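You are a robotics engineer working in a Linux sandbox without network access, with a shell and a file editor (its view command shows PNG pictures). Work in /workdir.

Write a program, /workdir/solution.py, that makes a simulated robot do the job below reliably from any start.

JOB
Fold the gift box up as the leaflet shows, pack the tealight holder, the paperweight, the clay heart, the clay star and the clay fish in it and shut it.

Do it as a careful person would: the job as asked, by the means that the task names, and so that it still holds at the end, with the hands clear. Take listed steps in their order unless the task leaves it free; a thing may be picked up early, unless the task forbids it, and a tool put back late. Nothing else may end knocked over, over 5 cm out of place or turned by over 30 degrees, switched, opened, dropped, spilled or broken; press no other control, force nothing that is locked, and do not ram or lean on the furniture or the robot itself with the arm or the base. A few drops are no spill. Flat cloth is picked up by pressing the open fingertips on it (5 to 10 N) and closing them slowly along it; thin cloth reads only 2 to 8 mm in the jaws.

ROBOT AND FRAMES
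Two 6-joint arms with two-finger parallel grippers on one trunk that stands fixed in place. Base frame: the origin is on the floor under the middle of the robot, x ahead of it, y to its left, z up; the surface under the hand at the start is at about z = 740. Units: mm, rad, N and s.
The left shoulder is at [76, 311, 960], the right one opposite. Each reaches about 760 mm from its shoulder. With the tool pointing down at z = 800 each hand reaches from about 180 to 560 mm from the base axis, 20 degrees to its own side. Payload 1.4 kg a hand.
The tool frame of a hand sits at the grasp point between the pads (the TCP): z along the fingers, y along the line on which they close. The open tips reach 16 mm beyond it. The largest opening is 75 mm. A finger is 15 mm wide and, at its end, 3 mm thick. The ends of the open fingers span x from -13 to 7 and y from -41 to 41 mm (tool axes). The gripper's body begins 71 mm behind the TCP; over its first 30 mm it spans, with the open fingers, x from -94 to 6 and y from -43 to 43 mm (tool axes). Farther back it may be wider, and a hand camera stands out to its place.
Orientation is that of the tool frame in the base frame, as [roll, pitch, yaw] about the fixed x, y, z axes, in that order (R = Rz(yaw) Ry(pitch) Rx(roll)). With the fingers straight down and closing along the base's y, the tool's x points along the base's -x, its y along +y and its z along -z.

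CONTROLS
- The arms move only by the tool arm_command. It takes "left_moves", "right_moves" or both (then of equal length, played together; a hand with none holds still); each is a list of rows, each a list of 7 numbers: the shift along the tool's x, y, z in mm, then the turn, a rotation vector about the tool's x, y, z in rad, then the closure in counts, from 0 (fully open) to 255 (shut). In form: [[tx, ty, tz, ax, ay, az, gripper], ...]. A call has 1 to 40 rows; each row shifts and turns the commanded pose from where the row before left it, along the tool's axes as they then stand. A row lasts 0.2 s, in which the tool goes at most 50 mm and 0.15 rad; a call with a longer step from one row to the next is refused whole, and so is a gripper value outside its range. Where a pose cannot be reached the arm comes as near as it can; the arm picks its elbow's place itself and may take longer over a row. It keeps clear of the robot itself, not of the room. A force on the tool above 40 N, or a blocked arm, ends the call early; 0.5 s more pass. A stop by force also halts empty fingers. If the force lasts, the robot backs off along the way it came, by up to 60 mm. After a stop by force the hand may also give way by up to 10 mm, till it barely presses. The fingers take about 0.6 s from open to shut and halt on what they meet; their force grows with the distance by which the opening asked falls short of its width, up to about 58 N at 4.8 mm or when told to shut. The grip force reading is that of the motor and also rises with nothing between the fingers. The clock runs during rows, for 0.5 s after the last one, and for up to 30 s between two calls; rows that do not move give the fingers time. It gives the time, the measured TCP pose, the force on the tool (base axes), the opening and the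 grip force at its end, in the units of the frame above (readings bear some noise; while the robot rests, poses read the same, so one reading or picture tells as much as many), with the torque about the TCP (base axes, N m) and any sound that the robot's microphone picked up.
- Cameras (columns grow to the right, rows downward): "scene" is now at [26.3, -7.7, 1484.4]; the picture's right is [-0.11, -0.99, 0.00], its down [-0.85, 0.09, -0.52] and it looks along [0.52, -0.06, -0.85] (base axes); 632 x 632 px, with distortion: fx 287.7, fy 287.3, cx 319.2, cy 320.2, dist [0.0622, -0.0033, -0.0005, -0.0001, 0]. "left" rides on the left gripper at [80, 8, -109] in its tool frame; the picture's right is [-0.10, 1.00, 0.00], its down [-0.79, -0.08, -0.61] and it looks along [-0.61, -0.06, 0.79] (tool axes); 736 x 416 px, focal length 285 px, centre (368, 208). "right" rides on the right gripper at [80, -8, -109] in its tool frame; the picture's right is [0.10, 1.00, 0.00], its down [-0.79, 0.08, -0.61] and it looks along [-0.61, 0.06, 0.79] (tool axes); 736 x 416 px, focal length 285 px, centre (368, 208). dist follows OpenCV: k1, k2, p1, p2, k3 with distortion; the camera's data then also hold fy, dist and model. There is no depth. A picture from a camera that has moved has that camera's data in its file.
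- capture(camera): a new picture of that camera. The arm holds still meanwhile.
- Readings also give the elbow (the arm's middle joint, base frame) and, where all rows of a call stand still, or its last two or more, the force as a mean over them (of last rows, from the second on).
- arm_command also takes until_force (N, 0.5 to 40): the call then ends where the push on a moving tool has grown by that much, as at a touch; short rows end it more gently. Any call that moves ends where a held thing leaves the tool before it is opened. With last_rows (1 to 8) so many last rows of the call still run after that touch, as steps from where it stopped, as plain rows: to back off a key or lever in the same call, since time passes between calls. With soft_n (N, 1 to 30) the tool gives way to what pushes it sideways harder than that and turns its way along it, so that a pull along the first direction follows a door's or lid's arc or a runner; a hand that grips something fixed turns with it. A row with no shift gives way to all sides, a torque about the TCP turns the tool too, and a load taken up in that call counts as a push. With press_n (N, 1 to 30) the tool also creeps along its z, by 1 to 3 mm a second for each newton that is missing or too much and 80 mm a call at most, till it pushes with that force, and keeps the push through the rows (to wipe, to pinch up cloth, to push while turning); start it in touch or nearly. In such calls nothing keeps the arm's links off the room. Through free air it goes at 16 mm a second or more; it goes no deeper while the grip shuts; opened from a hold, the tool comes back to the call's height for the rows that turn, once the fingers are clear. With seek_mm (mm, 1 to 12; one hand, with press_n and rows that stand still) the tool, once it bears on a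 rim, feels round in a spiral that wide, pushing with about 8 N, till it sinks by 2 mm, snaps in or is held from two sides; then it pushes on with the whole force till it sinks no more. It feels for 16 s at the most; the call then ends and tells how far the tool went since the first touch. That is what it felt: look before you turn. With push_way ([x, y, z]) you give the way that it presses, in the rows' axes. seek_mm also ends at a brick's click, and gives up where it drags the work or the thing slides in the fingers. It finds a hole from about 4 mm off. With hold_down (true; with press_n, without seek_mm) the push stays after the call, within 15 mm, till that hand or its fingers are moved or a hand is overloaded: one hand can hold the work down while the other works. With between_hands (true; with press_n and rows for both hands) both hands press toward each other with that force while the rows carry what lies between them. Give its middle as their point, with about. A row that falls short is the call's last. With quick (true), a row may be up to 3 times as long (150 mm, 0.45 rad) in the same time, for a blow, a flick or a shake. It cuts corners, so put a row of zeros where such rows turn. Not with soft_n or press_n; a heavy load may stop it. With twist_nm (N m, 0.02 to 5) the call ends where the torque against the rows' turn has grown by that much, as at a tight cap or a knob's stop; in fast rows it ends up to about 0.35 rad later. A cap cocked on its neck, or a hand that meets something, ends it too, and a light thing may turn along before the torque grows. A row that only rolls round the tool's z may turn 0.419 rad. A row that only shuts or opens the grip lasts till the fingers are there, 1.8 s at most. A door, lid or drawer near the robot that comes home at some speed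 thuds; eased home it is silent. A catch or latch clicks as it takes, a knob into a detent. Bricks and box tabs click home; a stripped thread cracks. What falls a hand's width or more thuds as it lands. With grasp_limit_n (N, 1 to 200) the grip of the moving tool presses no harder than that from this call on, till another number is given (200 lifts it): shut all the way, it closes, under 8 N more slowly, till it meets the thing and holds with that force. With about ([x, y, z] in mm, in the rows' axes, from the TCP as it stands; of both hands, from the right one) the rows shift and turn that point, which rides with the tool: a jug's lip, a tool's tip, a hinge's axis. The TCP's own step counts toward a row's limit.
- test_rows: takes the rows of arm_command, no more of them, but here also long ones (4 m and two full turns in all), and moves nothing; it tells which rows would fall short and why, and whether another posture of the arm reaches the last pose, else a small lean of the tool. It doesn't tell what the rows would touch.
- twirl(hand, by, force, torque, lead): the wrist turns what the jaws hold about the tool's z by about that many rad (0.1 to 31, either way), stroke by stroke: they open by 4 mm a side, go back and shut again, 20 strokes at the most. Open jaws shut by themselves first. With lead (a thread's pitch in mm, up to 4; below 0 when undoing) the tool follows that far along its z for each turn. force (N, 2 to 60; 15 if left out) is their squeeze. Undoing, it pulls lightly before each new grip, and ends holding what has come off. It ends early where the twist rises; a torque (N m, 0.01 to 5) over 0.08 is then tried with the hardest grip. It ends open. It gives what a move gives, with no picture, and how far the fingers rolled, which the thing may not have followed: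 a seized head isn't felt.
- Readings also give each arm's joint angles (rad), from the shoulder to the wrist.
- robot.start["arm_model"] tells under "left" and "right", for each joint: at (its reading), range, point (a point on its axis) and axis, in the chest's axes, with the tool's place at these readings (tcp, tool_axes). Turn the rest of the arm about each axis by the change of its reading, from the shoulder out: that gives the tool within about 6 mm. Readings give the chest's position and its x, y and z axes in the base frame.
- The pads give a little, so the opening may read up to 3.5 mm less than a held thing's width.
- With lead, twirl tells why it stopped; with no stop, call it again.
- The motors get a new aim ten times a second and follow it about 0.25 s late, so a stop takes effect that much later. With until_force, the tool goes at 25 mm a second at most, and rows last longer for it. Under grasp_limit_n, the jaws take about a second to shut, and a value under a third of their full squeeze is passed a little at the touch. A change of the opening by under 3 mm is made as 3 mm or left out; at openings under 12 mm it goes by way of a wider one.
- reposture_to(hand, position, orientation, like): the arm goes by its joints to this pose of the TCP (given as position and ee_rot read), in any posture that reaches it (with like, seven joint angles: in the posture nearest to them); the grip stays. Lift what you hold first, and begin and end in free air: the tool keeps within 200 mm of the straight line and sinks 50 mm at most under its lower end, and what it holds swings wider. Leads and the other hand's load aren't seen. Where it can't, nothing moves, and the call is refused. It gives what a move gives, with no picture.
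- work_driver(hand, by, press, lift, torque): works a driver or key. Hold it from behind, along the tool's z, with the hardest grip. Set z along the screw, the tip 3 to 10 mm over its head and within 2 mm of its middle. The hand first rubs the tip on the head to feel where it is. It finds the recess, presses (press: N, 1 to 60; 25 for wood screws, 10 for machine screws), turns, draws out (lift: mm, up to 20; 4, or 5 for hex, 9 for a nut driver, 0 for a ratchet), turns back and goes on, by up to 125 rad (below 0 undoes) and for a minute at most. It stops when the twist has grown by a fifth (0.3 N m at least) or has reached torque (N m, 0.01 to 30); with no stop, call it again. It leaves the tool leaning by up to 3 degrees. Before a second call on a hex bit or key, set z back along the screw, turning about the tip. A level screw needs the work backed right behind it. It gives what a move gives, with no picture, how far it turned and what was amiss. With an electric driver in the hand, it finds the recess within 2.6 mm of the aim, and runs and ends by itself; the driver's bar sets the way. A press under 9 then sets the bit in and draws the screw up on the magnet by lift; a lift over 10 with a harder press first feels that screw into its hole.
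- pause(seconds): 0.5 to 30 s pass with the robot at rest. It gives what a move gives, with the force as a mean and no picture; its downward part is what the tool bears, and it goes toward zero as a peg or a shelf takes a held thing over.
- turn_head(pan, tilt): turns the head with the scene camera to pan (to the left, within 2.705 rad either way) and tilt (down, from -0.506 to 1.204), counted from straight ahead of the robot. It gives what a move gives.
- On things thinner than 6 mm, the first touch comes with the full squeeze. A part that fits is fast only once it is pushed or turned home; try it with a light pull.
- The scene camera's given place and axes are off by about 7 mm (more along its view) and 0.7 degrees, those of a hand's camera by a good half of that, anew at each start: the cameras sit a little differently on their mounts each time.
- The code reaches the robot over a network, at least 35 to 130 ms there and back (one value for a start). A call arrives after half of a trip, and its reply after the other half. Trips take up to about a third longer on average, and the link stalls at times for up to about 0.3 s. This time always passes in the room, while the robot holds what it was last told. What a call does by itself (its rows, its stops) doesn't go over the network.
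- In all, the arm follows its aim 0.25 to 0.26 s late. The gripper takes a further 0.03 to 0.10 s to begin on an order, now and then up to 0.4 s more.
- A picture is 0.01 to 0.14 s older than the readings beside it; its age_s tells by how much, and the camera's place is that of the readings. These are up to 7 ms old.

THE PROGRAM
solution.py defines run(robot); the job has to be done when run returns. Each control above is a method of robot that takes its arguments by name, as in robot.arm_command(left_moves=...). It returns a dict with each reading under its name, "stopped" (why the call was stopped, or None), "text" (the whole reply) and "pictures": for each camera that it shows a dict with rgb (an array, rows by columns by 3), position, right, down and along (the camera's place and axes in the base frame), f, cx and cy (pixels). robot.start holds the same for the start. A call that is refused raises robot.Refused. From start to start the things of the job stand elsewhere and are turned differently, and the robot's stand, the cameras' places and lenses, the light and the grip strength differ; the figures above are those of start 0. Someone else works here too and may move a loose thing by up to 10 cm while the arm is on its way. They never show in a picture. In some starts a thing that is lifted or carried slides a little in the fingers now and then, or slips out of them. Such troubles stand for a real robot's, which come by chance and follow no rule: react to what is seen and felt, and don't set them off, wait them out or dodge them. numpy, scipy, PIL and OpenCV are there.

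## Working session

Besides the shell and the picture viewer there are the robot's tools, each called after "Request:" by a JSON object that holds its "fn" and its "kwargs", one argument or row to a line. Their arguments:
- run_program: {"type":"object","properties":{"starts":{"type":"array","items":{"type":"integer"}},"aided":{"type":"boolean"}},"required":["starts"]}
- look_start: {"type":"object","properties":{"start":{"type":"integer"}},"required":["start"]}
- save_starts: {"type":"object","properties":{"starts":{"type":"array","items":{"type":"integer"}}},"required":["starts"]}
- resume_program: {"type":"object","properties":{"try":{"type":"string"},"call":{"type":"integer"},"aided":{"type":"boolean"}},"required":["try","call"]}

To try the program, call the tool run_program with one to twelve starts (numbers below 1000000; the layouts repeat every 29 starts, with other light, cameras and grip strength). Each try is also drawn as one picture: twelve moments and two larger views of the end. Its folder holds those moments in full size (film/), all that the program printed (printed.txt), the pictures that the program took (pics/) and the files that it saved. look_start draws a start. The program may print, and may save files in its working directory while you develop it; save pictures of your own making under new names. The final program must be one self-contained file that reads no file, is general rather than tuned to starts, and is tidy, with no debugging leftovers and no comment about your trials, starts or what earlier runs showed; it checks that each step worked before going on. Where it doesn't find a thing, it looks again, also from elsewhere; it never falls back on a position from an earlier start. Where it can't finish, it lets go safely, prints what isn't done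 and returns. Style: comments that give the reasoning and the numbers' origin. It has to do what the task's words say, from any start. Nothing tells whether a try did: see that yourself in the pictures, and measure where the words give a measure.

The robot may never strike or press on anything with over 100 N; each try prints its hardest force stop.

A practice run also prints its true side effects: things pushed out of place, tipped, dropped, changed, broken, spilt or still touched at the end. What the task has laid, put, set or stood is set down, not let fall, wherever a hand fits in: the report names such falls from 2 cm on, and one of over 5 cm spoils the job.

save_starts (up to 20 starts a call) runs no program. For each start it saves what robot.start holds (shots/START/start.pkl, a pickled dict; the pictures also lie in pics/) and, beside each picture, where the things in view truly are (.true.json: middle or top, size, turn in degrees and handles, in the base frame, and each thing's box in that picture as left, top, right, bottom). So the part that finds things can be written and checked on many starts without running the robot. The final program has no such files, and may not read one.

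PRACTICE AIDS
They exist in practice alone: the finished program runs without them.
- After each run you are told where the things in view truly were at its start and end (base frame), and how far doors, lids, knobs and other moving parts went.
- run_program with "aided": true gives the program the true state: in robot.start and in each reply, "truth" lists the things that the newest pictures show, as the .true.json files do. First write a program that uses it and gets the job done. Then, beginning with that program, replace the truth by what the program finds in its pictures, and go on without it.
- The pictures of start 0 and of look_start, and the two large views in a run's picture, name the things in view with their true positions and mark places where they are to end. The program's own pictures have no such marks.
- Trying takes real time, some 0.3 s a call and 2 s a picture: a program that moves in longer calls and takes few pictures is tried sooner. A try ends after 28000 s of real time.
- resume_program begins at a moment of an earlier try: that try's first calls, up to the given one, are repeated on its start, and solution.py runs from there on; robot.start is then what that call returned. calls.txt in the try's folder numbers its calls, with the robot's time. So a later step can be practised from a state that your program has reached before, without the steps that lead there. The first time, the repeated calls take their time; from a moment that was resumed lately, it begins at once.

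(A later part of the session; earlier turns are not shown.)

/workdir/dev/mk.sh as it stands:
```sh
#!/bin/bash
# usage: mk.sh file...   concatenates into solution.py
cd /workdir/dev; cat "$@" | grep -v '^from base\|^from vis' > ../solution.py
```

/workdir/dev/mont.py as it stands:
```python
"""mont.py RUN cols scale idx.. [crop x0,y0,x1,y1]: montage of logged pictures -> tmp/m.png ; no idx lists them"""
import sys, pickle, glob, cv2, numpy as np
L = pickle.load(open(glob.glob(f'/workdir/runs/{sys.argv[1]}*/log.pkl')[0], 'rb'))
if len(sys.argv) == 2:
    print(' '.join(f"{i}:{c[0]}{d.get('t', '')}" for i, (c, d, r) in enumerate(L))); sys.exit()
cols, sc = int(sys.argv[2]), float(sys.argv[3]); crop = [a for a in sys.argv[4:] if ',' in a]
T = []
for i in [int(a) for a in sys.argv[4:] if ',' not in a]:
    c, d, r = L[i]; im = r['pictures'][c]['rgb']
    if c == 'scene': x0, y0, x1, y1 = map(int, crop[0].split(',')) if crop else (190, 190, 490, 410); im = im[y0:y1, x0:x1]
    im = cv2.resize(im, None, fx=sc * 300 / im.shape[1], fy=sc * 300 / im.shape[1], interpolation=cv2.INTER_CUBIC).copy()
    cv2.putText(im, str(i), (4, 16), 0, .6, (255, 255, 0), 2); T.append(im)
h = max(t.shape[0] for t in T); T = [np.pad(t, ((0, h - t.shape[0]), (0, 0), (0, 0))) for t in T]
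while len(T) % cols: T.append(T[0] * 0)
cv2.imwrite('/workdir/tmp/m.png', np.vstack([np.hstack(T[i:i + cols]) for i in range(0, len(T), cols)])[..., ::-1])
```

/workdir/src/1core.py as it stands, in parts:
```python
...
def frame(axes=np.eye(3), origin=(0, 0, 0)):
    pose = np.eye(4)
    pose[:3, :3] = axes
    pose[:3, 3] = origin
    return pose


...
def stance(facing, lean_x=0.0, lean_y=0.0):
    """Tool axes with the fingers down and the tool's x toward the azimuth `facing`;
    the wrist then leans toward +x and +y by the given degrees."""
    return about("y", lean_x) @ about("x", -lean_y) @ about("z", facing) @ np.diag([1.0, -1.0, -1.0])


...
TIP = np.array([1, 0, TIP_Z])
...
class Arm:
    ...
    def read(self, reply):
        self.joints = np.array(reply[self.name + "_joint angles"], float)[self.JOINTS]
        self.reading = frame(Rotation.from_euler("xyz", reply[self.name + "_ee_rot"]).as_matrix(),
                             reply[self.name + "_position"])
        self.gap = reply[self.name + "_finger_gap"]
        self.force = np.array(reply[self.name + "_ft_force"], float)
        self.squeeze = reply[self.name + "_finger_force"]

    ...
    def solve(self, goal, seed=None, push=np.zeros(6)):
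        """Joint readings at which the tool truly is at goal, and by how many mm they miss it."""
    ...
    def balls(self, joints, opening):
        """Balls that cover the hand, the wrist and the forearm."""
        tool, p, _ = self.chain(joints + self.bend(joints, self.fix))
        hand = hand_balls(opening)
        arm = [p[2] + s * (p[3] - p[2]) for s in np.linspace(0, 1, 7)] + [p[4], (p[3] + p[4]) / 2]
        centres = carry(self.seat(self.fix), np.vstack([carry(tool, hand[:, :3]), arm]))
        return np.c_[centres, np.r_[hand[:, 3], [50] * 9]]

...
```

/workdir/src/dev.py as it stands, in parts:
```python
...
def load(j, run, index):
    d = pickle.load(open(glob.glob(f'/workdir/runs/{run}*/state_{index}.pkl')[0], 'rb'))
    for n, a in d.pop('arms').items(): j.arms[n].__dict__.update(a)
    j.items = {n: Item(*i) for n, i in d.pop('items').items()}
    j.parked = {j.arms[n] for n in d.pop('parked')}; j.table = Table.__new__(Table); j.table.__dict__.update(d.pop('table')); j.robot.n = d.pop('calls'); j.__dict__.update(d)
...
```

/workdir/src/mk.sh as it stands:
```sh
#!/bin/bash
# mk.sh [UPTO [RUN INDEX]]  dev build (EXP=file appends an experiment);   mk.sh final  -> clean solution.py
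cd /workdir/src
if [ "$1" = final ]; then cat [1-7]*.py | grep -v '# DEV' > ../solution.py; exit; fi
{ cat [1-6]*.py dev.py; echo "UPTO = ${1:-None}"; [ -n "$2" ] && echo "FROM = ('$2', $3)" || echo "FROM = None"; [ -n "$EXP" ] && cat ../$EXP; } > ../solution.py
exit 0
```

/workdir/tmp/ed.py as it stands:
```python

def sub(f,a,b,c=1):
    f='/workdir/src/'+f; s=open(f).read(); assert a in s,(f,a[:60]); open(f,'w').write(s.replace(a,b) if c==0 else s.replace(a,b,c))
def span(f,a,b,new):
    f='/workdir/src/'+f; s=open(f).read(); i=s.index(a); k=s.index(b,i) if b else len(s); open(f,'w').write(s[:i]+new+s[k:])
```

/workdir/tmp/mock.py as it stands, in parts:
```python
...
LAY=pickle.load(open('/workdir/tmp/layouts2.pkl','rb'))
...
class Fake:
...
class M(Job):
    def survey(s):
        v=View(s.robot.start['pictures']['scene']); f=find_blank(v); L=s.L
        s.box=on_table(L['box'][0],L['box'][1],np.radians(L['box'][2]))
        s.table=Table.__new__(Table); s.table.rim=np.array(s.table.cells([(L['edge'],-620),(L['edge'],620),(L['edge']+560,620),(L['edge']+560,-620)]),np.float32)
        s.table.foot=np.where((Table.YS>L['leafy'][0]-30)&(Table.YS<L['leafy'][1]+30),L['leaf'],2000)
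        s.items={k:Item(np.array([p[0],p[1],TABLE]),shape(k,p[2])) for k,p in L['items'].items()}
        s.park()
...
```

Request:
{"fn": "resume_program", "kwargs": {
  "try": "061_start18",
  "call": 83,
  "aided": true
}}

```text
start 18: the program ran to its end; ended at 708 s after 152 calls; force stops 0; side effects: none; picture: runs/064_start18/film.png
truly, at the start (base frame, mm): gift box middle [412.0, 99.0, 741.0], turned -178.0 degrees; tealight holder middle [312.0, -414.0, 749.0], turned 127.0 degrees; gift box inside top [412.0, 97.0, 743.0], turned -178.0 degrees; paperweight middle [535.0, -299.0, 749.0], turned -63.0 degrees; clay heart middle [388.0, 496.0, 748.0], turned 177.0 degrees; clay star middle [292.0, 346.0, 748.0], turned -171.0 degrees; clay fish middle [554.0, 331.0, 748.0], turned 111.0 degrees; gift box right lid wing middle [307.0, -127.0, 741.0], turned to 0.0 degrees (shut 90.0, open 0.0); gift box right back ear middle [294.0, -17.0, 741.0], turned to 0.0 degrees (shut 90.0, open 0.0); gift box lid middle [419.0, -121.0, 741.0], turned to 0.0 degrees (shut 90.0, open 0.0); gift box back wall middle [416.0, -14.0, 741.0], turned to -0.0 degrees (shut 90.0, open 0.0); gift box lid flap middle [422.0, -223.0, 741.0], turned to 0.0 degrees (shut 90.0, open 0.0); gift box right side middle [290.0, 95.0, 741.0], turned to 0.0 degrees (shut 90.0, open 0.0); gift box left lid wing middle [531.0, -120.0, 741.0], turned to 0.0 degrees (shut 90.0, open 0.0); gift box left back ear middle [538.0, -9.0, 741.0], turned to 0.0 degrees (shut 90.0, open 0.0); gift box left side middle [534.0, 102.0, 741.0], turned to 0.0 degrees (shut 90.0, open 0.0)
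truly, at the end (base frame, mm): gift box middle [387.0, 15.0, 742.0], turned -177.0 degrees; tealight holder middle [312.0, -414.0, 749.0], turned 127.0 degrees; gift box inside top [387.0, 13.0, 743.0], turned -177.0 degrees; paperweight middle [409.0, -415.0, 749.0], turned -83.0 degrees; clay heart middle [388.0, 496.0, 748.0], turned 177.0 degrees; clay star middle [292.0, 346.0, 748.0], turned -171.0 degrees; clay fish middle [554.0, 331.0, 748.0], turned 111.0 degrees; gift box lid flap middle [402.0, -306.0, 742.0], turned to 0.2 degrees (shut 90.0, open 0.0); gift box right lid wing middle [286.0, -213.0, 742.0], turned to 0.1 degrees (shut 90.0, open 0.0); gift box inner wall middle [378.0, 185.0, 742.0], turned to -0.0 degrees (shut 90.0, open 0.0); gift box lid middle [397.0, -204.0, 741.0], turned to 0.0 degrees (shut 90.0, open 0.0); gift box wall top middle [380.0, 156.0, 742.0], turned to 0.4 degrees (shut 90.0, open 0.0); gift box left lid wing middle [509.0, -202.0, 742.0], turned to 0.3 degrees (shut 90.0, open 0.0); gift box front wall middle [381.0, 127.0, 741.0], turned to -0.0 degrees (shut 90.0, open 0.0); gift box right front ear middle [311.0, 97.0, 771.0], turned to 85.8 degrees (shut 90.0, open 0.0)
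truly, parts that move: gift box right lid wing turns from 90 (shut) to 0 (open) degrees: 0 at the start, 0 to 0.2 on the way, 0.1 at the end; gift box right back ear turns from 90 (shut) to 0 (open) degrees: 0 at the start, -4.4 to 161.3 on the way, 92.5 at the end; gift box lid turns from 90 (shut) to 0 (open) degrees: 0 at the start, -0.2 to 1.4 on the way, 0 at the end; gift box back wall turns from 90 (shut) to 0 (open) degrees: -0 at the start, -1.8 to 0.2 on the way, -0 at the end; gift box lid flap turns from 90 (shut) to 0 (open) degrees: 0 at the start, 0 to 0.3 on the way, 0.2 at the end; gift box right side turns from 90 (shut) to 0 (open) degrees: 0 at the start, 0 to 136.7 on the way, 81.7 at the end; gift box left lid wing turns from 90 (shut) to 0 (open) degrees: 0 at the start, 0 to 0.3 on the way, 0.3 at the end; gift box left back ear turns from 90 (shut) to 0 (open) degrees: 0 at the start, -19.2 to 156.1 on the way, 91.6 at the end
Trouble: the edge of the far side slipped out of the pinch
```

```bash
cd /workdir; dev/o | cut -c1-200
```

```text
15:59
== 5 fold the near side up (call 83, 204 s, real 0, near 54)
  plan right 12.0 1.9 [ 0.1 -0.4 -0.9]
    hover r miss [-1.1 -1.1 -4.1]  gap 64.6 0.0 
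   misfit 0.003
    nip r miss [ 2.  -2.  -0.4]  gap 56.1 13.1 
    tipped r miss [ 0.2 -1.3  0.1]  gap 54.4 11.4 ns=24.7 
 look 246 box [393.5  14.7] -0.3 err [1.2 0.5] -0.3 fit 0.000 
  plan left 22.2 18.0 [ 0.  -0.4 -0.9]
   press right 41 [ 62.7 -36.1   5.4]
   misfit 0.009
    steer l miss [ 4.  -9.1  5.7] x [0. 0. 0.] F [ 6.1 -0.3  3. ] gap 63.6 3.0 ns=28.7 
    steer l miss [ 2.4 -9.4  2.7] x [0.1 0.  1.2] F [ 5.6 -2.3  3.6] gap 63.6 2.6 ns=32.7 
    steer l miss [ 3.9 -9.1  1.3] x [0.1 0.  1.7] F [ 5.7 -2.2  1.3] gap 51.3 2.8 ns=43.3 
    steer l miss [-5.7 -4.1 -5. ] x [0.5 0.  1.7] F [ 1.7  2.2 -0.6] gap 38.7 2.2 ns=70.0 
    steer l miss [-15.1  -1.7  -6.9] x [0.2 0.  1. ] F [ 4.5 -2.4  0.3] gap 38.5 1.7 ns=81.8 
    steer l miss [-14.   -1.   -6.6] x [-1.2  0.   0.6] F [ 2.7  0.4 -2.5] gap 38.5 1.8 
    steer l miss [-4.3 -0.6 -4.3] x [-2.5  0.   0.2] F [ 8.  -3.7 -3. ] gap 33.8 1.5 
    steer l miss [-3.7 -0.4 -4. ] x [-2.7  0.  -0.5] F [ 6.2 -4.5 -1.5] gap 33.8 1.3 
    steer l miss [ 2.9 -0.7 -3.3] x [-2.8  0.  -1.1] F [ 5.3 -1.7 -5.3] gap 33.9 1.4 ns=83.8 
    steer l miss [ 3.9 -2.1  1.9] x [-2.2  0.  -2.1] F [ 5.9 -1.8 -3.4] gap 33.9 1.4 ns=92.4 
    steer l miss [11.1 -4.6  5.9] x [-1.9  0.  -2. ] F [ 6.6 -3.2 -3.8] gap 33.9 2.3 
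    steer l miss [10.1 -5.2  6.1] x [-1.   0.  -1.3] F [ 5.1 -0.7 -1.4] gap 34.0 2.0 
    steer l miss [ 7.6 -5.8  5.8] x [-0.3  0.  -0.5] F [ 1.   5.3 -0.6] gap 34.0 2.3 ns=96.4 
    steer l miss [ 6.3 -5.5  3.2] x [0.1 0.  0.4] F [ 9.8 -2.6 -2.9] gap 34.0 2.9 ns=114.1 
    steer l miss [ 3.6 -5.4  3.9] x [0.6 0.  0.7] F [ 1.4  3.1 -1.2] gap 34.0 2.3 ns=121.3 
    steer l miss [ 4.8 -4.7  0.9] x [0.8 0.  1.4] F [ 7.  -2.5 -6.8] gap 34.0 1.7 ns=134.5 
    dwelt l miss [ 3.9 -5.   1.8]  gap 34.0 2.3 ns=136.7 nfe=-4.4 nbe=-4.4 err [-7.8 -1.5] 2.7
 look 310 box [400.5  16.3] -3.0 err [0.2 1.1] -0.0 fit 0.000 ns=79() 
== 6 fold the far side up (call 121, 310 s, real 130, near 46)
  plan left 23.4 12.2 [-0.1 -0.3 -0.9]
   misfit 0.0
    nip l miss [-3.2 -0.4  4. ]  gap 57.0 11.2 
    tipped l miss [2.8 0.2 2.5]  gap 41.4 0.0 fs=5.6 
TROUBLE the edge of the far side slipped out of the pinch
 look 358 box [400.6  16.6] -2.9 err [0.3 0.5] 0.1 fit 0.000 
  plan left 22.1 12.2 [-0.1 -0.3 -0.9]
   misfit 0.0
    nip l miss [-3.6 -0.3  4.1]  gap 57.1 11.6 
    tipped l miss [-3.3  1.2  0.9]  gap 46.5 13.7 fs=24.1 
 look 403 box [398.5  16.8] -2.4 err [1.2 0.6] -0.4 fit 0.000 
  plan left 20.2 20.0 [-0.1 -0.4 -0.9]
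   press right 41 [-62.9 -35.4   4.8]
   misfit 0.006
    steer l miss [-5.9 -1.8  3.2] x [0. 0. 0.] F [-6.7 -0.6  3. ] gap 63.6 3.1 fs=32.6 
    steer l miss [-2.1 -1.4 -2.1] x [-0.7 -0.   0.8] F [-13.9   2.4   2.1] gap 63.6 3.2 fs=39.9 
    steer l miss [-1.3 -1.2 -4.8] x [-0.8 -0.   0.5] F [-7.7 -0.  -0.6] gap 51.1 2.9 fs=55.1 
    steer l miss [ 1.8 -1.1 -6.5] x [-0.8 -0.  -0.2] F [-7.6  0.8 -2.1] gap 38.5 2.0 fs=71.9 
    steer l miss [ 4.6 -1.7 -5.4] x [-0.3 -0.  -1.4] F [ 4.1 -2.7 -2.2] gap 38.5 1.7 fs=75.2 
    steer l miss [ 4.9 -1.3 -4.8] x [ 0.3 -0.  -2.5] F [-3.2 -1.5 -3.8] gap 38.5 2.2 
    steer l miss [ 3.  -2.5  5.3] x [ 0.9 -0.  -3.4] F [-8.2  1.8 -1.6] gap 33.9 1.8 fs=84.1 
    steer l miss [-0.9 -2.4  6.1] x [ 1.  -0.  -2.6] F [-8.   1.3 -1.8] gap 34.0 2.0 fs=90.6 
    steer l miss [ 1.  -2.6  5.7] x [ 0.6 -0.  -1.4] F [-9.7  2.5 -0.4] gap 34.0 2.2 fs=94.6 
    steer l miss [ 4.4 -1.9  6.2] x [ 0.5 -0.  -0.4] F [-8.2  2.3 -1.3] gap 33.9 2.3 fs=115.3 
    steer l miss [ 4.6 -2.1  6.4] x [ 0.7 -0.   0.5] F [-4.3 -0.9  0.8] gap 34.0 3.0 
    steer l miss [ 4.3 -2.4  5.7] x [ 0.8 -0.   1.5] F [-9.9  1.7  1.7] gap 34.0 2.7 
    steer l miss [ 0.5 -2.2  4.2] x [ 1.  -0.   2.4] F [-6.4  0.2 -1.2] gap 34.0 3.0 fs=121.4 
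    steer l miss [-0.2 -2.2  3.2] x [ 0.9 -0.   3.2] F [-7.6  1.1 -0.7] gap 33.9 1.8 fs=133.7 
    steer l miss [-4.8 -2.5 -2.5] x [ 0.7 -0.   3.4] F [-7.4  1.6 -3.7] gap 33.9 1.6 
    dwelt l miss [-1.3 -0.8  0.9]  gap 34.0 2.7 fs=141.9 ffe=-15.8 fbe=-15.8 err [ 5.2 -1.4] -2.4
 look 468 box [392.5  18.6] -0.6 err [-0.8  0.4] -0.6 fit 0.000 fs=75() 
  plan left 23.8 20.0 [-0.1 -0.4 -0.9]
   press right 41 [-62.9 -35.4   4.8]
    hover r miss [-1.1  2.4 -3.3]  gap 0.0 38.3 
   misfit 0.003
    steer l miss [20.6 -6.3  6.9] x [0. 0. 0.] F [-0.6 -1.9  1.4] gap 34.2 0.6 fs=112.6 
    steer l miss [18.1 -5.9  4.3] x [1.7 0.  0.6] F [ 0.8 -1.2  1.1] gap 34.0 0.5 fs=107.3 
    steer l miss [12.2 -5.   1.4] x [3.2 0.  0.8] F [ 6.9 -3.9 -0.4] gap 34.0 0.5 fs=97.6 
    steer l miss [ 7.2 -4.   3. ] x [3.5 0.  0.5] F [-5.1  1.4 -0.7] gap 34.0 0.4 fs=102.3 
    steer l miss [ 5.8 -3.5  3.6] x [3.4 0.  0.6] F [-6.3  1.  -1. ] gap 34.0 0.6 fs=113.1 
    steer l miss [ 6.8 -3.7  4.7] x [3.4 0.  0.9] F [ 3.8 -3.  -1.9] gap 34.2 0.9 fs=127.1 
    steer l miss [ 4.  -3.4  3.8] x [3.2 0.  1.3] F [-4.5  0.6 -3.3] gap 34.0 0.9 fs=135.8 
    steer l miss [-4.6 -3.  -0.9] x [3.1 0.  1.7] F [-4.3  0.5 -6.1] gap 34.0 0.4 ffe=-5.5 fbe=-5.4 
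    dwelt l miss [-0.5 -0.7  2.1]  gap 34.5 2.8 fs=143.1 ffe=-19.3 fbe=-19.2 err [ 6.2 -2.6] -3.6
 look 530 box [386.5  22.4] 2.6 err [-0.8  1.2] -0.4 fit 0.000 fs=84() 
== 7 fold the near front ear in (call 191, 530 s, real 386, near 44)
  plan left 16.1 13.9 [ 0.1  0.  -1. ]
   press right 39 [   2.7 -195.3    3.5]
    hover r miss [-1.8  2.8 -2.9]  gap 0.0 38.7 fbe=-7.5 
   misfit 0.01
    dwelt l miss [-1.2  3.9 -0.4]  gap 2.2 31.3 nfe=146.9 lid=1.4 ns=84.5 back=-1.8 err [0.2 1.2] -0.4
 look 570 box [385.8  22.3] 2.7 err [-0.5  1.1] -0.3 fit 0.000 nfe=101(85.8) ns=79() 
== 8 fold the far front ear in (call 202, 570 s, real 437, near 87)
  plan left 34.1 20.0 [-0.1 -0.4 -0.9]
   press right 41 [   2.7 -195.7    4.7]
   misfit 0.002
    dwelt l miss [ 0.1  1.5 -0.2]  gap 2.4 30.5 ffe=147.3 err [-0.5  1.1] -0.3
 look 618 box [385.8  22.3] 2.7 err [-0.5  1.1] -0.3 fit 0.000 ffe=91() fs=84() 
== 9 fold the near back ear in (call 213, 618 s, real 499, near 60)
  plan right 20.0 17.8 [ 0.1  0.  -1. ]
   press left 41 [  2.8 107.7   4.7]
   misfit 0.007
    dwelt r miss [ 0.1  0.1 -0.3]  gap 2.2 30.5 nbe=161.3 ns=84.3 err [-0.5  1.1] -0.3
 look 661 box [385.5  22.3] 2.7 err [-0.8  1.1] -0.3 fit 0.000 nbe=90() ns=80() 
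== 10 fold the far back ear in (call 224, 661 s, real 553, near 43)
  plan right 23.1 20.0 [-0.1  0.2 -1. ]
   press left 41 [ -2.9 107.4   4.8]
    hover r miss [-0.9  2.3 -3.8]  gap 50.2 0.1 nbe=92.5 ns=81.7 
   misfit 0.0
    dwelt r miss [2.6 1.7 0.2]  gap 2.5 31.7 fbe=156.1 err [-0.8  1.1] -0.3
 look 708 box [385.4  22.2] 2.6 err [-0.9  1. ] -0.4 fit 0.000 fbe=90() fs=84() 
== DONE call 235 real 611
Trouble: the edge of the far side slipped out of the pinch
```

```bash
cd /workdir; cat tmp/mock1.txt | cut -c1-130 | uniq | head -70; src/mk.sh 15 064 11
```

```text
22 (349.0, 9.0, 6.0) 173.0 529 OK t 1092 cpu 65
      SLIDE [374.  10.]
      SLIDE [354.  10.]
      SLIDE [384.  10.]
      SHIFT clay fish [635. 208.] -> [384. -23.] tilt 48
      SHIFT clay heart [223. 355.] -> [334.  40.] tilt 15
5 (403.0, 32.0, -12.0) 179.0 538 OK t 1103 cpu 69
      SLIDE [374.  10.]
      SLIDE [354.  10.]
      SLIDE [384.  10.]
      SHIFT clay fish [221. 392.] -> [384. -23.] tilt 15
4 (480.0, 117.0, 23.0) 322.0 707.0 FAIL at pack the paperweight: the paperweight is not in the box t 967 cpu 85
      SLIDE [430.  10.]
      SLIDE [400.  10.]
      SLIDE [430.  10.]
      !! miss left 8.6 [0.8 1.5 0.2 0.8 1.3 0.8]
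      !! miss left 8.8 [0.7 1.5 0.2 0.9 1.3 0.7]
      !! miss left 4.9 [0.7 1.5 0.2 0.9 1.3 0.7]
      !! miss left 11.8 [0.7 1.5 0.2 0.9 1.4 0.7]
      !! miss left 11.6 [0.6 1.5 0.2 1.  1.4 0.7]
      !! miss left 15.5 [0.6 1.5 0.2 1.  1.4 0.6]
      !! miss left 16.1 [0.5 1.4 0.2 1.  1.4 0.6]
      !! miss left 19.0 [0.5 1.4 0.2 1.1 1.4 0.6]
      !! miss left 19.9 [0.5 1.4 0.2 1.1 1.4 0.6]
      !! miss left 22.2 [0.4 1.4 0.2 1.1 1.4 0.5]
      !! miss left 23.3 [0.4 1.4 0.2 1.2 1.4 0.5]
      !! miss left 25.3 [0.3 1.4 0.2 1.2 1.4 0.5]
      !! miss left 26.4 [0.3 1.4 0.2 1.2 1.4 0.5]
      !! miss left 28.3 [0.3 1.4 0.2 1.3 1.4 0.4]
      !! miss left 29.5 [0.2 1.4 0.2 1.3 1.4 0.4]
      !! miss left 31.3 [0.2 1.4 0.2 1.4 1.4 0.4]
      !! miss left 32.5 [0.1 1.3 0.2 1.4 1.4 0.4]
      !! miss left 34.2 [0.1 1.3 0.2 1.4 1.4 0.3]
      !! miss left 35.5 [0.1 1.3 0.2 1.5 1.4 0.3]
      !! miss left 37.3 [0.  1.3 0.2 1.5 1.4 0.3]
      !! miss left 38.7 [0.  1.3 0.2 1.5 1.5 0.3]
      !! miss left 36.6 [-0.   1.3  0.2  1.5  1.5  0.2]
      !! miss left 36.1 [-0.1  1.3  0.2  1.5  1.5  0.2]
      !! miss left 38.1 [-0.1  1.3  0.2  1.5  1.5  0.2]
      !! miss left 43.1 [-0.1  1.2  0.2  1.5  1.5  0.2]
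      !! miss left 54.2 [-0.2  1.2  0.2  1.5  1.5  0.1]
    TROUBLE the paperweight is out of reach
14 (481.0, 68.0, 11.0) 332.0 745 FAIL at fold the near wing up: could not fold the near wing up t 776 cpu 49
      SLIDE [444.  10.]
      SLIDE [399.  10.]
      SLIDE [444.  10.]
    TROUBLE the left hand has no room to hold the box
27 (512.0, 111.0, 4.0) 338.5 713.5 FAIL at fold the near wing up: could not fold the near wing up t 802 cpu 61
      SLIDE [451.  10.]
      SLIDE [406.  10.]
      SLIDE [451.  10.]
    TROUBLE the left hand has no room to hold the box
15 (484.0, 75.0, -8.0) 279.0 667 FAIL at pack the clay fish: the clay fish is not in the box t 814 cpu 52
      SLIDE [388.  10.]
    TROUBLE the clay fish is out of reach
10 (439.0, 125.0, -26.0) 306.0 691.0 FAIL at pack the tealight holder: the tealight holder is not in the box t 869 cpu 63
      SLIDE [416.  10.]
      SLIDE [406.  10.]
    TROUBLE the tealight holder is out of reach
19 (442.0, 10.0, 8.0) 296.0 671.0 OK t 1045 cpu 58
      SLIDE [409.  10.]
      SHIFT clay fish [551. 265.] -> [409. -23.] tilt 18
      SHIFT clay star [740. 274.] -> [459.  40.] tilt 48
      !! miss left 15.4 [0.6 0.9 0.7 1.5 1.6 0.6]
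      !! miss left 3.9 [0.6 0.9 0.7 1.5 1.6 0.6]
20 (471.0, 10.0, 3.0) 284.0 654 FAIL at pack the clay fish: the clay fish is not in the box t 833 cpu 58
      SLIDE [395.  10.]
    TROUBLE the clay fish is out of reach
0 (453.0, 62.0, -19.0) 280.0 700 OK t 1085 cpu 73
      SLIDE [388.  10.]
```

Request:
{"fn": "resume_program", "kwargs": {
  "try": "064_start18",
  "call": 235,
  "aided": true
}}

```text
start 18: the program ran to its end; ended at 1446 s after 273 calls; force stops 0; side effects: none; picture: runs/065_start18/film.png
truly, at the start (base frame, mm): gift box middle [412.0, 99.0, 741.0], turned -178.0 degrees; tealight holder middle [312.0, -414.0, 749.0], turned 127.0 degrees; gift box inside top [412.0, 97.0, 743.0], turned -178.0 degrees; paperweight middle [535.0, -299.0, 749.0], turned -63.0 degrees; clay heart middle [388.0, 496.0, 748.0], turned 177.0 degrees; clay star middle [292.0, 346.0, 748.0], turned -171.0 degrees; clay fish middle [554.0, 331.0, 748.0], turned 111.0 degrees; gift box right lid wing middle [307.0, -127.0, 741.0], turned to 0.0 degrees (shut 90.0, open 0.0); gift box right back ear middle [294.0, -17.0, 741.0], turned to 0.0 degrees (shut 90.0, open 0.0); gift box lid middle [419.0, -121.0, 741.0], turned to 0.0 degrees (shut 90.0, open 0.0); gift box back wall middle [416.0, -14.0, 741.0], turned to -0.0 degrees (shut 90.0, open 0.0); gift box lid flap middle [422.0, -223.0, 741.0], turned to 0.0 degrees (shut 90.0, open 0.0); gift box right side middle [290.0, 95.0, 741.0], turned to 0.0 degrees (shut 90.0, open 0.0); gift box left lid wing middle [531.0, -120.0, 741.0], turned to 0.0 degrees (shut 90.0, open 0.0); gift box left back ear middle [538.0, -9.0, 741.0], turned to 0.0 degrees (shut 90.0, open 0.0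); gift box left side middle [534.0, 102.0, 741.0], turned to 0.0 degrees (shut 90.0, open 0.0)
truly, at the end (base frame, mm): gift box middle [395.0, 26.0, 742.0], turned -174.0 degrees; tealight holder middle [312.0, -414.0, 749.0], turned 127.0 degrees; gift box inside top [395.0, 24.0, 743.0], turned -174.0 degrees; paperweight middle [409.0, -415.0, 749.0], turned -83.0 degrees; clay heart middle [388.0, 496.0, 748.0], turned 177.0 degrees; clay star middle [292.0, 346.0, 748.0], turned -171.0 degrees; clay fish middle [554.0, 331.0, 748.0], turned 111.0 degrees; gift box lid flap middle [428.0, -287.0, 758.0], turned to 49.2 degrees (shut 90.0, open 0.0); gift box right lid wing middle [329.0, -205.0, 761.0], turned to 96.2 degrees (shut 90.0, open 0.0); gift box lid middle [418.0, -192.0, 741.0], turned to 0.0 degrees (shut 90.0, open 0.0); gift box left lid wing middle [508.0, -186.0, 761.0], turned to 94.6 degrees (shut 90.0, open 0.0); gift box wall top middle [386.0, 109.0, 793.0], turned to 83.5 degrees (shut 90.0, open 0.0); gift box front wall middle [385.0, 112.0, 767.0], turned to 89.5 degrees (shut 90.0, open 0.0); gift box inner wall middle [386.0, 105.0, 768.0], turned to 95.7 degrees (shut 90.0, open 0.0); gift box left front ear middle [453.0, 116.0, 768.0], turned to 89.6 degrees (shut 90.0, open 0.0)
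truly, parts that move: gift box right lid wing turns from 90 (shut) to 0 (open) degrees: 0 at the start, 0 to 160.5 on the way, 96.2 at the end; gift box right back ear turns from 90 (shut) to 0 (open) degrees: 0 at the start, -4.4 to 161.3 on the way, 92.2 at the end; gift box lid turns from 90 (shut) to 0 (open) degrees: 0 at the start, -0.2 to 1.4 on the way, 0 at the end; gift box back wall turns from 90 (shut) to 0 (open) degrees: -0 at the start, -1.8 to 0.2 on the way, -0 at the end; gift box lid flap turns from 90 (shut) to 0 (open) degrees: 0 at the start, 0 to 93.8 on the way, 49.2 at the end; gift box right side turns from 90 (shut) to 0 (open) degrees: 0 at the start, 0 to 136.7 on the way, 88.9 at the end; gift box left lid wing turns from 90 (shut) to 0 (open) degrees: 0 at the start, 0 to 163.5 on the way, 94.6 at the end; gift box left back ear turns from 90 (shut) to 0 (open) degrees: 0 at the start, -19.2 to 156.1 on the way, 91 at the end
```

```bash
cd /workdir; dev/o | sed 's/ F \[[^]]*\]//' | cut -c1-170
```

```text
16:20
== 11 roll the front wall (call 235, 708 s, real 0, near 47)
  plan left 23.3 20.0 [ 0.  -0.1 -1. ]
   misfit 0.0
    nip l miss [ 0.  -3.4  2.4]  gap 62.2 13.0 
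    tipped l miss [-1.  -0.7  2.3]  gap 58.6 8.5 inner=15.2 top=16.9 
 look 742 box [385.4  23.9] 2.6 err [0.1 0.7] -0.4 fit 0.000 
  plan left 26.9 20.0 [ 0.  -0.5 -0.9]
   press right 39 [ 32.8 -40.3   3.5]
   misfit 0.003
    steer l miss [-3.1  2.5 -2.8] x [0. 0. 0.] gap 0.0 38.5 inner=5.9 top=6.7 front=1.8 
    steer l miss [-3.3 -2.1 -0.3] x [ 0.   0.2 -0.6] gap 0.0 38.6 inner=7.8 top=8.8 front=4.7 
    steer l miss [-3.3 -9.2  0.7] x [ 0.  -0.2 -0.8] gap 0.0 38.7 inner=11.1 top=12.1 
    steer l miss [-3.1 -8.4  0.1] x [ 0.  -1.9 -1.5] gap 0.0 38.4 
    steer l miss [-2.8 -6.9 -1. ] x [ 0.  -3.  -1.9] gap 0.0 38.4 
    steer l miss [-2.2 -9.2 -2.6] x [ 0.  -3.  -1.9] gap 0.0 38.8 inner=20.1 top=26.5 front=1.3 
    steer l miss [-1.5 12.5 -6.5] x [ 0.  -2.9 -2. ] gap 0.0 38.4 top=55.3 front=11.1 
    steer l miss [-1.9  6.9 -3.4] x [ 0.  -0.9 -2.4] gap 0.0 38.5 top=66.6 front=8.7 
    steer l miss [-1.8  4.8 -2. ] x [ 0.   0.2 -2.6] gap 0.0 38.6 
    steer l miss [-0.5 -4.3  3.9] x [ 0.   1.  -2.7] gap 0.0 38.8 top=73.2 front=4.2 
    steer l miss [  1.5 -11.7   9.1] x [ 0.   0.5 -2. ] gap 0.0 38.5 inner=16.4 top=82.3 
    steer l miss [ 1.6 -9.6  8.2] x [ 0.  -0.8 -0.6] gap 0.0 38.7 top=85.6 
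    steer l miss [ 1.6 -4.4  5.5] x [ 0.  -1.8  0.7] gap 0.0 38.0 top=93.5 front=9.8 
    steer l miss [ 1.7 -6.5  2.5] x [ 0.  -2.1  1.8] gap 0.0 38.5 top=112.4 
    steer l miss [1.3 0.9 1. ] x [ 0.  -3.1  1.7] gap 0.0 38.6 inner=14.5 top=121.3 front=6.8 
    steer l miss [ 1.  -0.2 -0. ] x [ 0.  -2.8  2.1] gap 0.0 38.8 front=2.8 top=136.2 nfe=89.5 ffe=89.5 
    dwelt l miss [ 1. -0. -0.]  gap 0.0 38.8 err [0.1 3.7] -0.4
 look 790 box [384.6  21. ] 3.0 err [-0.6  0.8] -0.0 fit 0.000 front=4(0.4) top=79(78.7) inner=5(8.0) 
  plan left 32.9 20.0 [ 0.  0. -1.]
   press right 26 [  4.8 -47.6   3.3]
   misfit 0.004
    dwelt l miss [0.6 0.5 2.1]  gap 2.2 30.9 inner=5.8 top=69.1 front=41.7 err [-0.6  0.8] -0.0
 look 830 box [384.7  20.9] 3.0 err [-0.6  0.7] -0.0 fit 0.000 front=23(20.5) top=79(79.1) inner=9(7.7) 
  plan left 27.5 20.0 [ 0.  -0.5 -0.9]
   press right 36 [-25.2 -42.7   4.3]
   misfit 0.014
    steer l miss [-1.5 -4.5  0.4] x [0. 0. 0.] gap 75.0 0.0 
    steer l miss [-2.1 -6.4  2. ] x [-0.  -0.9 -0.4] gap 75.0 0.8 front=32.7 
    steer l miss [-1.8 -4.4  1.4] x [-0.  -2.  -0.6] gap 75.0 0.1 front=35.5 
    steer l miss [-1.4  7.1 -4.7] x [-0.  -2.4 -0.6] gap 75.0 0.4 front=70.4 
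    steer l miss [-1.5  4.3 -2. ] x [-0.  -1.4 -1. ] gap 75.0 0.1 top=74.6 front=78.8 nfe=93.8 ffe=88.0 
    steer l miss [-1.2  1.  -0.5] x [-0.  -0.8 -1. ] gap 75.0 0.3 top=71.0 front=84.3 nfe=99.5 ffe=93.2 
    steer l miss [-1.5  0.5 -0.6] x [0. 0. 0.] gap 75.0 0.0 
    steer l miss [-0.5  3.3 -4.1] x [-0.   0.  -0.1] gap 48.1 0.5 top=67.2 front=91.0 nfe=106.4 ffe=100.4 
    steer l miss [-0.4  2.4 -2.5] x [-0.   0.4 -0.6] gap 48.0 0.4 top=69.6 inner=8.7 nfe=104.7 ffe=98.2 
    steer l miss [-0.5 -2.1  3.6] x [-0.   0.7 -0.9] gap 48.0 0.1 top=88.4 inner=11.4 front=87.5 nfe=100.7 ffe=93.2 ns=90.0 fs=89.1 
    steer l miss [-0.8 -2.3 -0.2] x [-0.   0.7 -0.2] gap 44.1 0.2 top=93.3 inner=15.0 front=85.7 nfe=96.7 ffe=89.4 ns=91.6 
    steer l miss [-0.8 -0.9 -8.7] x [-0.   0.3 -0.4] gap 41.1 0.0 inner=18.6 
    steer l miss [-0.7 -0.3 -8. ] x [-0.  -0.2 -2.7] gap 40.9 0.0 inner=20.6 
    steer l miss [-0.7 -0.6 -6.3] x [-0.  -0.6 -4. ] gap 40.9 0.0 inner=23.3 
    steer l miss [ -0.4   1.2 -11.2] x [-0.  -0.7 -3.9] gap 39.1 6.5 top=89.8 inner=30.2 
    steer l miss [ 1.1  2.6 12.7] x [ 0.  -0.6 -4. ] gap 33.4 1.3 inner=53.2 front=88.6 top=97.6 nfe=89.5 
    steer l miss [0.4 2.2 3.4] x [-0.   0.3 -0.4] gap 33.4 1.1 
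    steer l miss [0.  2.6 2.3] x [-0.   0.7  0.6] gap 33.3 1.9 
    snap l miss [0.  3.5 1.8]  gap 8.5 43.5 inner=109.2 top=71.0 ns=88.4 fs=88.4 err [-0.6  1.7] -0.0
  !! 875.6 None ['heard: click, click']
 look 884 box [385.5  20.1] 2.6 err [0.2 0.9] -0.4 fit 0.000 front=89(89.5) top=82(82.6) inner=80(96.5) 
== 12 fold the far wing up (call 311, 884 s, real 177, near 29)
  plan right 29.9 19.0 [-0.1 -0.  -1. ]
   misfit 0.001
    nip r miss [-3.8  2.4  1. ]  gap 44.4 13.5 
    tipped r miss [-1.4  1.9  1.9]  gap 42.4 9.6 fw=24.7 
 look 925 box [385.5  19.8] 3.0 err [-0.8  0.7] 0.0 fit 0.000 
  plan right 33.4 20.0 [-0.   0.5 -0.9]
   press left 29 [ -48.  -214.7    4.8]
    hover l miss [-3.6 -3.4  1.5]  gap 0.0 38.2 
   misfit 0.001
    steer r miss [-3.3  0.5  2.1] x [0. 0. 0.] gap 63.6 3.0 fw=33.7 inner=96.4 top=82.7 
    steer r miss [-2.6  0.4 -1.3] x [-0.4 -0.   0.7] gap 51.1 2.5 fw=48.9 
    steer r miss [-4.  -0.3 -3.2] x [-0.6  0.   0.5] gap 38.7 3.0 fw=60.4 
    steer r miss [ 6.2  0.1 -5.7] x [-0.8  0.  -0. ] gap 34.0 2.2 fw=88.3 
    steer r miss [ 6.3  0.  -4. ] x [ 0.   0.  -1.6] gap 34.0 1.5 
    steer r miss [ 6.2  0.2 -0. ] x [ 0.8  0.  -2.9] gap 34.0 1.9 
    steer r miss [0.9 0.2 3.5] x [ 1.4  0.  -3.2] gap 34.2 1.9 fw=89.9 
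    steer r miss [-2.7  0.9  2.9] x [ 1.3  0.  -2.4] gap 34.2 2.4 fw=94.5 
    steer r miss [-3.7  0.6  1.7] x [ 0.9  0.  -1.5] gap 34.2 2.6 fw=106.2 
    steer r miss [0.9 0.6 3.3] x [ 0.4  0.  -0.9] gap 34.4 3.1 fw=133.4 
    steer r miss [2.2 1.  4.5] x [ 0.3  0.  -0.1] gap 34.2 2.4 fw=153.2 
    steer r miss [1.6 0.5 3.6] x [0.3 0.  0.9] gap 34.0 1.5 fw=163.2 
    dwelt r miss [1.7 0.8 3.8]  gap 34.0 1.7 err [3.2 0.7] 0.0
 look 978 box [381.5  19.9] 2.4 err [-0.8  0.7] -0.6 fit 0.000 fw=97(95.8) 
== 13 fold the near wing up (call 345, 978 s, real 261, near -26)
  plan right 7.5 2.8 [ 0.1 -0.3 -1. ]
   misfit 0.0
    nip r miss [2.4 0.6 0.5]  gap 47.7 14.6 
    tipped r miss [ 1.6  2.2 -0.2]  gap 45.4 10.4 nw=26.5 
 look 1014 box [379.9  19.2] 2.3 err [-0.4  0. ] 0.3 fit 0.000 
  plan right 18.1 14.1 [-0.1  0.5 -0.9]
   press left 10 [  55.3 -210.     4.1]
   misfit 0.005
    steer r miss [-57.2  -4.1  -9.7] x [0. 0. 0.] gap 62.5 0.1 
    steer r miss [-29.2  -3.1  -6.9] x [-3.3 -0.   1.2] gap 62.5 0.0 
    steer r miss [-22.8  -2.9  -2.2] x [-3.5 -0.   0.3] gap 50.5 0.0 
    steer r miss [-21.2  -2.   -2.7] x [-3.5 -0.   0.5] gap 38.5 0.0 
    steer r miss [-19.7  -1.5  -2.5] x [-3.5 -0.   0.5] gap 33.4 0.0 
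    steer r miss [-22.    0.1  -1.1] x [-3.5 -0.   0.5] gap 33.4 0.0 
    steer r miss [-23.9   0.7   0.3] x [-3.4 -0.   0.9] gap 33.4 0.1 
    steer r miss [-22.7   1.    1.1] x [-3.2 -0.   1.4] gap 33.4 0.2 
    steer r miss [-18.2   1.5   3.5] x [-3.  -0.   1.7] gap 33.4 0.0 
    steer r miss [-13.4   3.2   4.3] x [-2.7 -0.   2.2] gap 33.4 0.1 
    steer r miss [-5.6  4.5  5.5] x [-2.4 -0.   2.6] gap 33.4 0.1 
    dwelt r miss [-5.7  4.5  5.4]  gap 33.4 0.0 err [-1.4  1. ] 0.3
 look 1069 box [379.7  19.4] 1.9 err [-0.6  0.3] -0.1 fit 0.000 nw=10(10.0) 
  plan right 5.6 0.8 [ 0.1 -0.3 -1. ]
   misfit 0.0
    nip r miss [ 0.8 -0.6  0.5]  gap 46.6 14.2 
    tipped r miss [-0.   0.8  0.2]  gap 44.5 9.3 nw=36.4 
 look 1104 box [379.1  18.7] 2.0 err [-1.1  0.5] 0.0 fit 0.000 
  plan right 17.9 13.9 [-0.1  0.5 -0.9]
   press left 10 [  55.3 -210.     4.1]
    hover l miss [-1.2 -3.6 -1.4]  gap 0.0 38.6 
   misfit 0.005
    steer r miss [-58.1  -3.6  -9.6] x [0. 0. 0.] gap 62.5 0.0 
    steer r miss [-29.2  -3.8  -7. ] x [-3.3  0.   1.2] gap 62.5 0.1 
    steer r miss [-21.7  -2.3  -3.5] x [-3.5  0.   0.3] gap 50.5 0.1 
    steer r miss [-21.   -2.1  -1.8] x [-3.5  0.   0.2] gap 38.5 0.1 
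    steer r miss [-20.1  -1.4  -2.4] x [-3.5  0.   0.5] gap 33.4 0.0 
    steer r miss [-23.5  -1.7  -1.3] x [-3.5  0.   0.5] gap 33.4 0.0 
    steer r miss [-25.5  -0.4  -1. ] x [-3.4  0.   0.8] gap 33.4 0.1 
    steer r miss [-23.    0.   -0.1] x [-3.3  0.   1.2] gap 33.4 0.0 
    steer r miss [-19.6   1.4   2.6] x [-3.2  0.   1.4] gap 33.4 0.1 
    steer r miss [-11.7   2.3   4.3] x [-2.9  0.   1.9] gap 33.4 0.1 
    steer r miss [-5.6  3.6  5.1] x [-2.5  0.   2.4] gap 33.4 0.0 
    dwelt r miss [-5.7  3.6  5.1]  gap 33.4 0.0 err [-1.1  0.5] 0.0
 look 1164 box [379.2  18.8] 1.8 err [-1.1  0.6] -0.2 fit 0.000 nw=16(15.3) 
  plan right 4.9 0.2 [ 0.1 -0.3 -1. ]
   misfit 0.0
    nip r miss [ 1.  -2.2  0.7]  gap 46.4 13.7 
    tipped r miss [ 0.4 -0.7  0.3]  gap 42.9 9.7 nw=42.6 
 look 1200 box [378.  18.] 1.8 err [-0.3  0.8] -0.2 fit 0.000 
  plan right 17.7 13.7 [-0.1  0.5 -0.9]
   press left 10 [  55.3 -210.     4.1]
    hover l miss [ 0.3 -1.5 -4.2]  gap 0.0 38.0 
   misfit 0.006
    steer r miss [-2.2 -0.4 -1.8] x [0. 0. 0.] gap 63.6 2.8 nw=32.9 
    steer r miss [ 0.7 -0.2  0.1] x [-0.1  0.  -0.6] gap 51.1 2.8 nw=37.6 
    steer r miss [4.8 0.6 1.4] x [-0.1  0.  -0.5] gap 38.7 3.0 nw=40.9 
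    steer r miss [ 8.5  0.8 -1. ] x [ 0.3  0.  -0.2] gap 34.4 3.4 nw=48.1 
    steer r miss [ 6.   1.3 -1.7] x [ 1.   0.  -0.7] gap 34.4 3.5 nw=49.7 
    steer r miss [ 6.   1.3 -1.7] x [ 1.5  0.  -1.5] gap 34.5 3.9 
    steer r miss [ 7.2  1.9 -0.7] x [ 2.   0.  -2.3] gap 34.5 4.4 
    steer r miss [ 6.6  1.9 -0.5] x [ 2.4  0.  -2.5] gap 34.6 4.9 
    steer r miss [11.4  2.4 -0. ] x [ 2.5  0.  -2.4] gap 34.6 5.2 nw=45.7 
    steer r miss [13.9  3.8  1. ] x [ 2.7  0.  -2.2] gap 34.6 5.3 nw=38.6 
    steer r miss [20.4  5.2  3.9] x [ 3.   0.  -1.7] gap 34.6 4.6 nw=28.5 
    steer r miss [25.8  6.2  4.4] x [ 3.5  0.  -0.6] gap 34.8 4.9 nw=22.5 
    steer r miss [28.6  6.3  1.1] x [3.5 0.  0.4] gap 34.6 4.0 
    dwelt r miss [28.4  6.4  1.1]  gap 34.6 4.4 err [-19.3  -6.2] -5.2
 look 1264 box [390.7  24.1] 5.9 err [-1.6  0.9] -0.1 fit 0.000 nw=22(22.2) 
  plan right 17.8 13.0 [ 0.1 -0.3 -1. ]
   misfit 0.0
    nip r miss [ 1.4 -1.4  0.9]  gap 44.2 12.9 
    tipped r miss [-0.3 -0.5  1.3]  gap 40.5 8.4 nw=49.0 
 look 1299 box [389.8  23.3] 5.7 err [-0.5  0.1] -0.3 fit 0.000 
  plan right 17.8 17.8 [-0.   0.5 -0.9]
   press left 14 [  19.9 -210.     2.7]
    hover l miss [-3.5 -2.4 -1.4]  gap 0.0 38.6 
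   misfit 0.003
    steer r miss [-7.9  1.  -2.7] x [0. 0. 0.] gap 63.4 2.3 nw=58.3 
    steer r miss [-8.9  0.9 -3.2] x [-0.5 -0.  -0.4] gap 63.4 2.7 
    steer r miss [-8.3  0.6 -2.7] x [-1.1 -0.  -0.8] gap 63.4 2.1 
    steer r miss [-2.6  0.7  1.4] x [-1.7 -0.  -1.2] gap 50.9 2.1 nw=61.5 
    steer r miss [1.1 1.  2.5] x [-2.  -0.  -0.4] gap 38.1 2.1 nw=68.4 
    steer r miss [0.3 0.8 1.1] x [-2.1 -0.   0.4] gap 34.5 1.8 nw=81.7 
    steer r miss [0.7 0.8 1.4] x [-2.1 -0.   0.8] gap 34.5 2.3 nw=90.1 
    steer r miss [5.  0.9 0.1] x [-2.2 -0.   1.2] gap 34.6 2.5 nw=93.0 
    steer r miss [ 4.5  1.  -1.7] x [-1.7 -0.   0.9] gap 34.6 2.3 nw=104.9 
    steer r miss [ 4.2  0.8 -1.3] x [-1.2 -0.   0.1] gap 34.5 1.2 nw=119.0 
    steer r miss [0.2 0.9 0. ] x [-0.8 -0.  -0.7] gap 34.4 1.2 nw=142.6 
    steer r miss [-1.1  0.5  1.6] x [-0.7 -0.  -0.7] gap 34.2 0.0 nw=159.4 
    dwelt r miss [-1.5  0.9  1.9]  gap 34.2 0.5 err [-4.5 -1.9] -0.3
 look 1367 box [393.2  25.2] 6.1 err [-1.1  0.1] 0.1 fit 0.000 nw=93(96.3) 
== 14 fold the flap up (call 479, 1367 s, real 629, near 10)
  plan right 36.0 20.0 [-0.   0.1 -1. ]
   misfit 0.0
    nip r miss [-2.3  4.1  0.7]  gap 48.1 11.8 
    tipped r miss [-2.   0.1  1.1]  gap 46.8 11.5 flap=26.5 
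 look 1400 box [393.4  21.9] 6.2 err [-0.9 -0.3] 0.2 fit 0.000 
  plan right 38.2 20.0 [-0.   0.1 -1. ]
   press left 39 [   4.8 -160.     5.4]
   misfit 0.007
    steer r miss [-2.1 -0.4 -0.3] x [0. 0. 0.] gap 63.4 2.2 flap=32.8 
    steer r miss [-2.   3.1  1.8] x [-0.  -0.  -0.1] gap 51.1 2.7 flap=36.5 
    steer r miss [-2.3  2.7 -2. ] x [-0.   0.3  0.4] gap 38.5 2.9 flap=51.3 
    steer r miss [-3.   4.4 -4.4] x [-0.   0.7 -0.2] gap 34.2 2.8 flap=63.0 
    steer r miss [-2.8  1.6 -5.4] x [-0.   1.3 -1.4] gap 34.2 2.8 flap=66.8 
    steer r miss [ -1.9 -10.8  -2.2] x [-0.   1.6 -2.8] gap 34.0 1.6 flap=92.7 
    steer r miss [ -1.5 -10.9  -1.8] x [-0.   0.2 -3.1] gap 33.9 1.4 
    steer r miss [-1.6 -7.9  0.1] x [-0.  -1.1 -3.3] gap 33.9 0.6 flap=89.2 
    dwelt r miss [-1.5 -8.   0.1]  gap 33.9 1.3 err [  0.1 -10.3] 0.2
 look 1446 box [392.9  32.8] 6.1 err [-1.4  0.6] 0.1 fit 0.000 flap=49(49.2) 
== DONE call 508 real 701
```

```bash
cd /workdir; pkill -f tmp/mock.py; tail -12 tmp/mock1.txt | cut -c1-130 | uniq; cat > tmp/f4.py <<'E'
exec(open('/workdir/tmp/mock.py').read().split("if __name__")[0])
f=Fake(pickle.load(open(f'/workdir/shots/18/start.pkl','rb'))); j=M(f); f.job=j; j.L=dict(LAY[18],edge=150,leaf=1900); j.survey()
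P=builtins.print; a=j.left
P(a.limits.round(2).tolist(), a.points.round(0).tolist())
for name,mk in [('f180',lambda t:stance(180,-t)),('f90',lambda t:stance(90,-t)),('f270',lambda t:stance(270,-t)),('f70',lambda t:stance(70,-t)),('f150',lambda t:stance(150,-t))]:
  for t in (35,48,55,65,75):
    ax=mk(t); out=[]
    for el in (.35,.6):
      x=560
      while True:
        p=frame(ax,np.array([x,300,752])-ax@TIP); q,m=a.solve(p)
        if m>.5 or q[2]<el: break
        x+=4; last=q
      out.append(x-4)
    b=a.balls(last,0); P(name,t,out,'low',round((b[16:-9,2]-b[16:-9,3]).min()-740),round((b[:,2]-b[:,3]).min()-740),last.round(2))
E
OMP_NUM_THREADS=1 python tmp/f4.py
```

```text
      SLIDE [388.  10.]
      SHIFT clay fish [583. 325.] -> [388. -23.] tilt 18
      SHIFT clay heart [710. 403.] -> [338.  40.] tilt 48
2 (393.0, 69.0, -11.0) 182.5 574 OK t 1046 cpu 57
      SLIDE [374.  10.]
25 (355.0, 54.0, -30.0) 197.0 586 OK t 1025 cpu 56
      SLIDE [374.  10.]
      SHIFT paperweight [ 615. -354.] -> [424. -32.] tilt 35
12 (362.0, -25.0, -26.0) 181.5 548 OK t 1043 cpu 58
      SLIDE [374.  10.]
      SHIFT tealight holder [ 570. -477.] -> [323. -32.] tilt 18
      SHIFT clay star [244. 341.] -> [424.  40.] tilt 15
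[[-2.58, 3.02], [-1.54, 2.06], [0.2, 3.05], [-1.54, 1.54], [0.03, 3.11], [-2.06, 2.06]] [[60.0, 300.0, 919.0], [74.0, 314.0, 960.0], [89.0, 329.0, 1223.0], [268.0, 507.0, 1218.0], [296.0, 535.0, 1144.0], [268.0, 507.0, 1108.0]]
f180 35 [704, 696] low 51 11 [0.  1.3 0.6 0.6 1.6 0. ]
f180 48 [752, 744] low 16 10 [0.  1.4 0.7 0.3 1.6 0. ]
f180 55 [776, 768] low -4 -4 [0.  1.4 0.7 0.1 1.6 0. ]
f180 65 [804, 796] low -32 -32 [ 0.   1.5  0.6 -0.1  1.6  0. ]
f180 75 [820, 812] low -59 -59 [ 0.   1.6  0.6 -0.4  1.6  0. ]
f90 35 [736, 732] low 51 10 [ 0.1  1.4  0.6  0.5  1.6 -1.5]
f90 48 [780, 772] low 33 9 [ 0.1  1.4  0.6  0.2  1.6 -1.5]
f90 55 [796, 788] low 23 8 [ 0.1  1.5  0.7  0.   1.6 -1.5]
f90 65 [812, 804] low 7 6 [ 0.1  1.6  0.7 -0.2  1.6 -1.5]
f90 75 [556, 556] low 7 6 [ 0.1  1.6  0.7 -0.2  1.6 -1.5]
f270 35 [736, 732] low 51 10 [-0.1  1.4  0.6  0.5  1.5  1.5]
f270 48 [780, 772] low 33 9 [-0.1  1.4  0.6  0.2  1.5  1.5]
f270 55 [796, 788] low 23 8 [-0.1  1.5  0.7  0.   1.5  1.5]
f270 65 [812, 804] low 7 6 [-0.1  1.6  0.7 -0.2  1.5  1.5]
f270 75 [556, 556] low 7 6 [-0.1  1.6  0.7 -0.2  1.5  1.5]
f70 35 [752, 744] low 37 10 [ 0.1  1.4  0.6  0.5  1.6 -1.9]
f70 48 [788, 780] low 15 9 [ 0.1  1.4  0.7  0.2  1.6 -1.9]
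f70 55 [804, 796] low 2 2 [ 0.1  1.5  0.7  0.   1.6 -1.9]
f70 65 [816, 808] low -16 -16 [ 0.1  1.6  0.7 -0.2  1.6 -1.9]
f70 75 [556, 556] low -16 -16 [ 0.1  1.6  0.7 -0.2  1.6 -1.9]
f150 35 [708, 700] low 58 10 [ 0.   1.3  0.6  0.6  1.6 -0.5]
f150 48 [756, 748] low 25 9 [ 0.   1.4  0.7  0.3  1.6 -0.5]
f150 55 [780, 772] low 6 6 [ 0.   1.4  0.6  0.1  1.6 -0.5]
f150 65 [804, 796] low -21 -21 [ 0.   1.5  0.6 -0.1  1.6 -0.5]
f150 75 [820, 812] low -48 -48 [ 0.   1.6  0.6 -0.4  1.6 -0.5]
```

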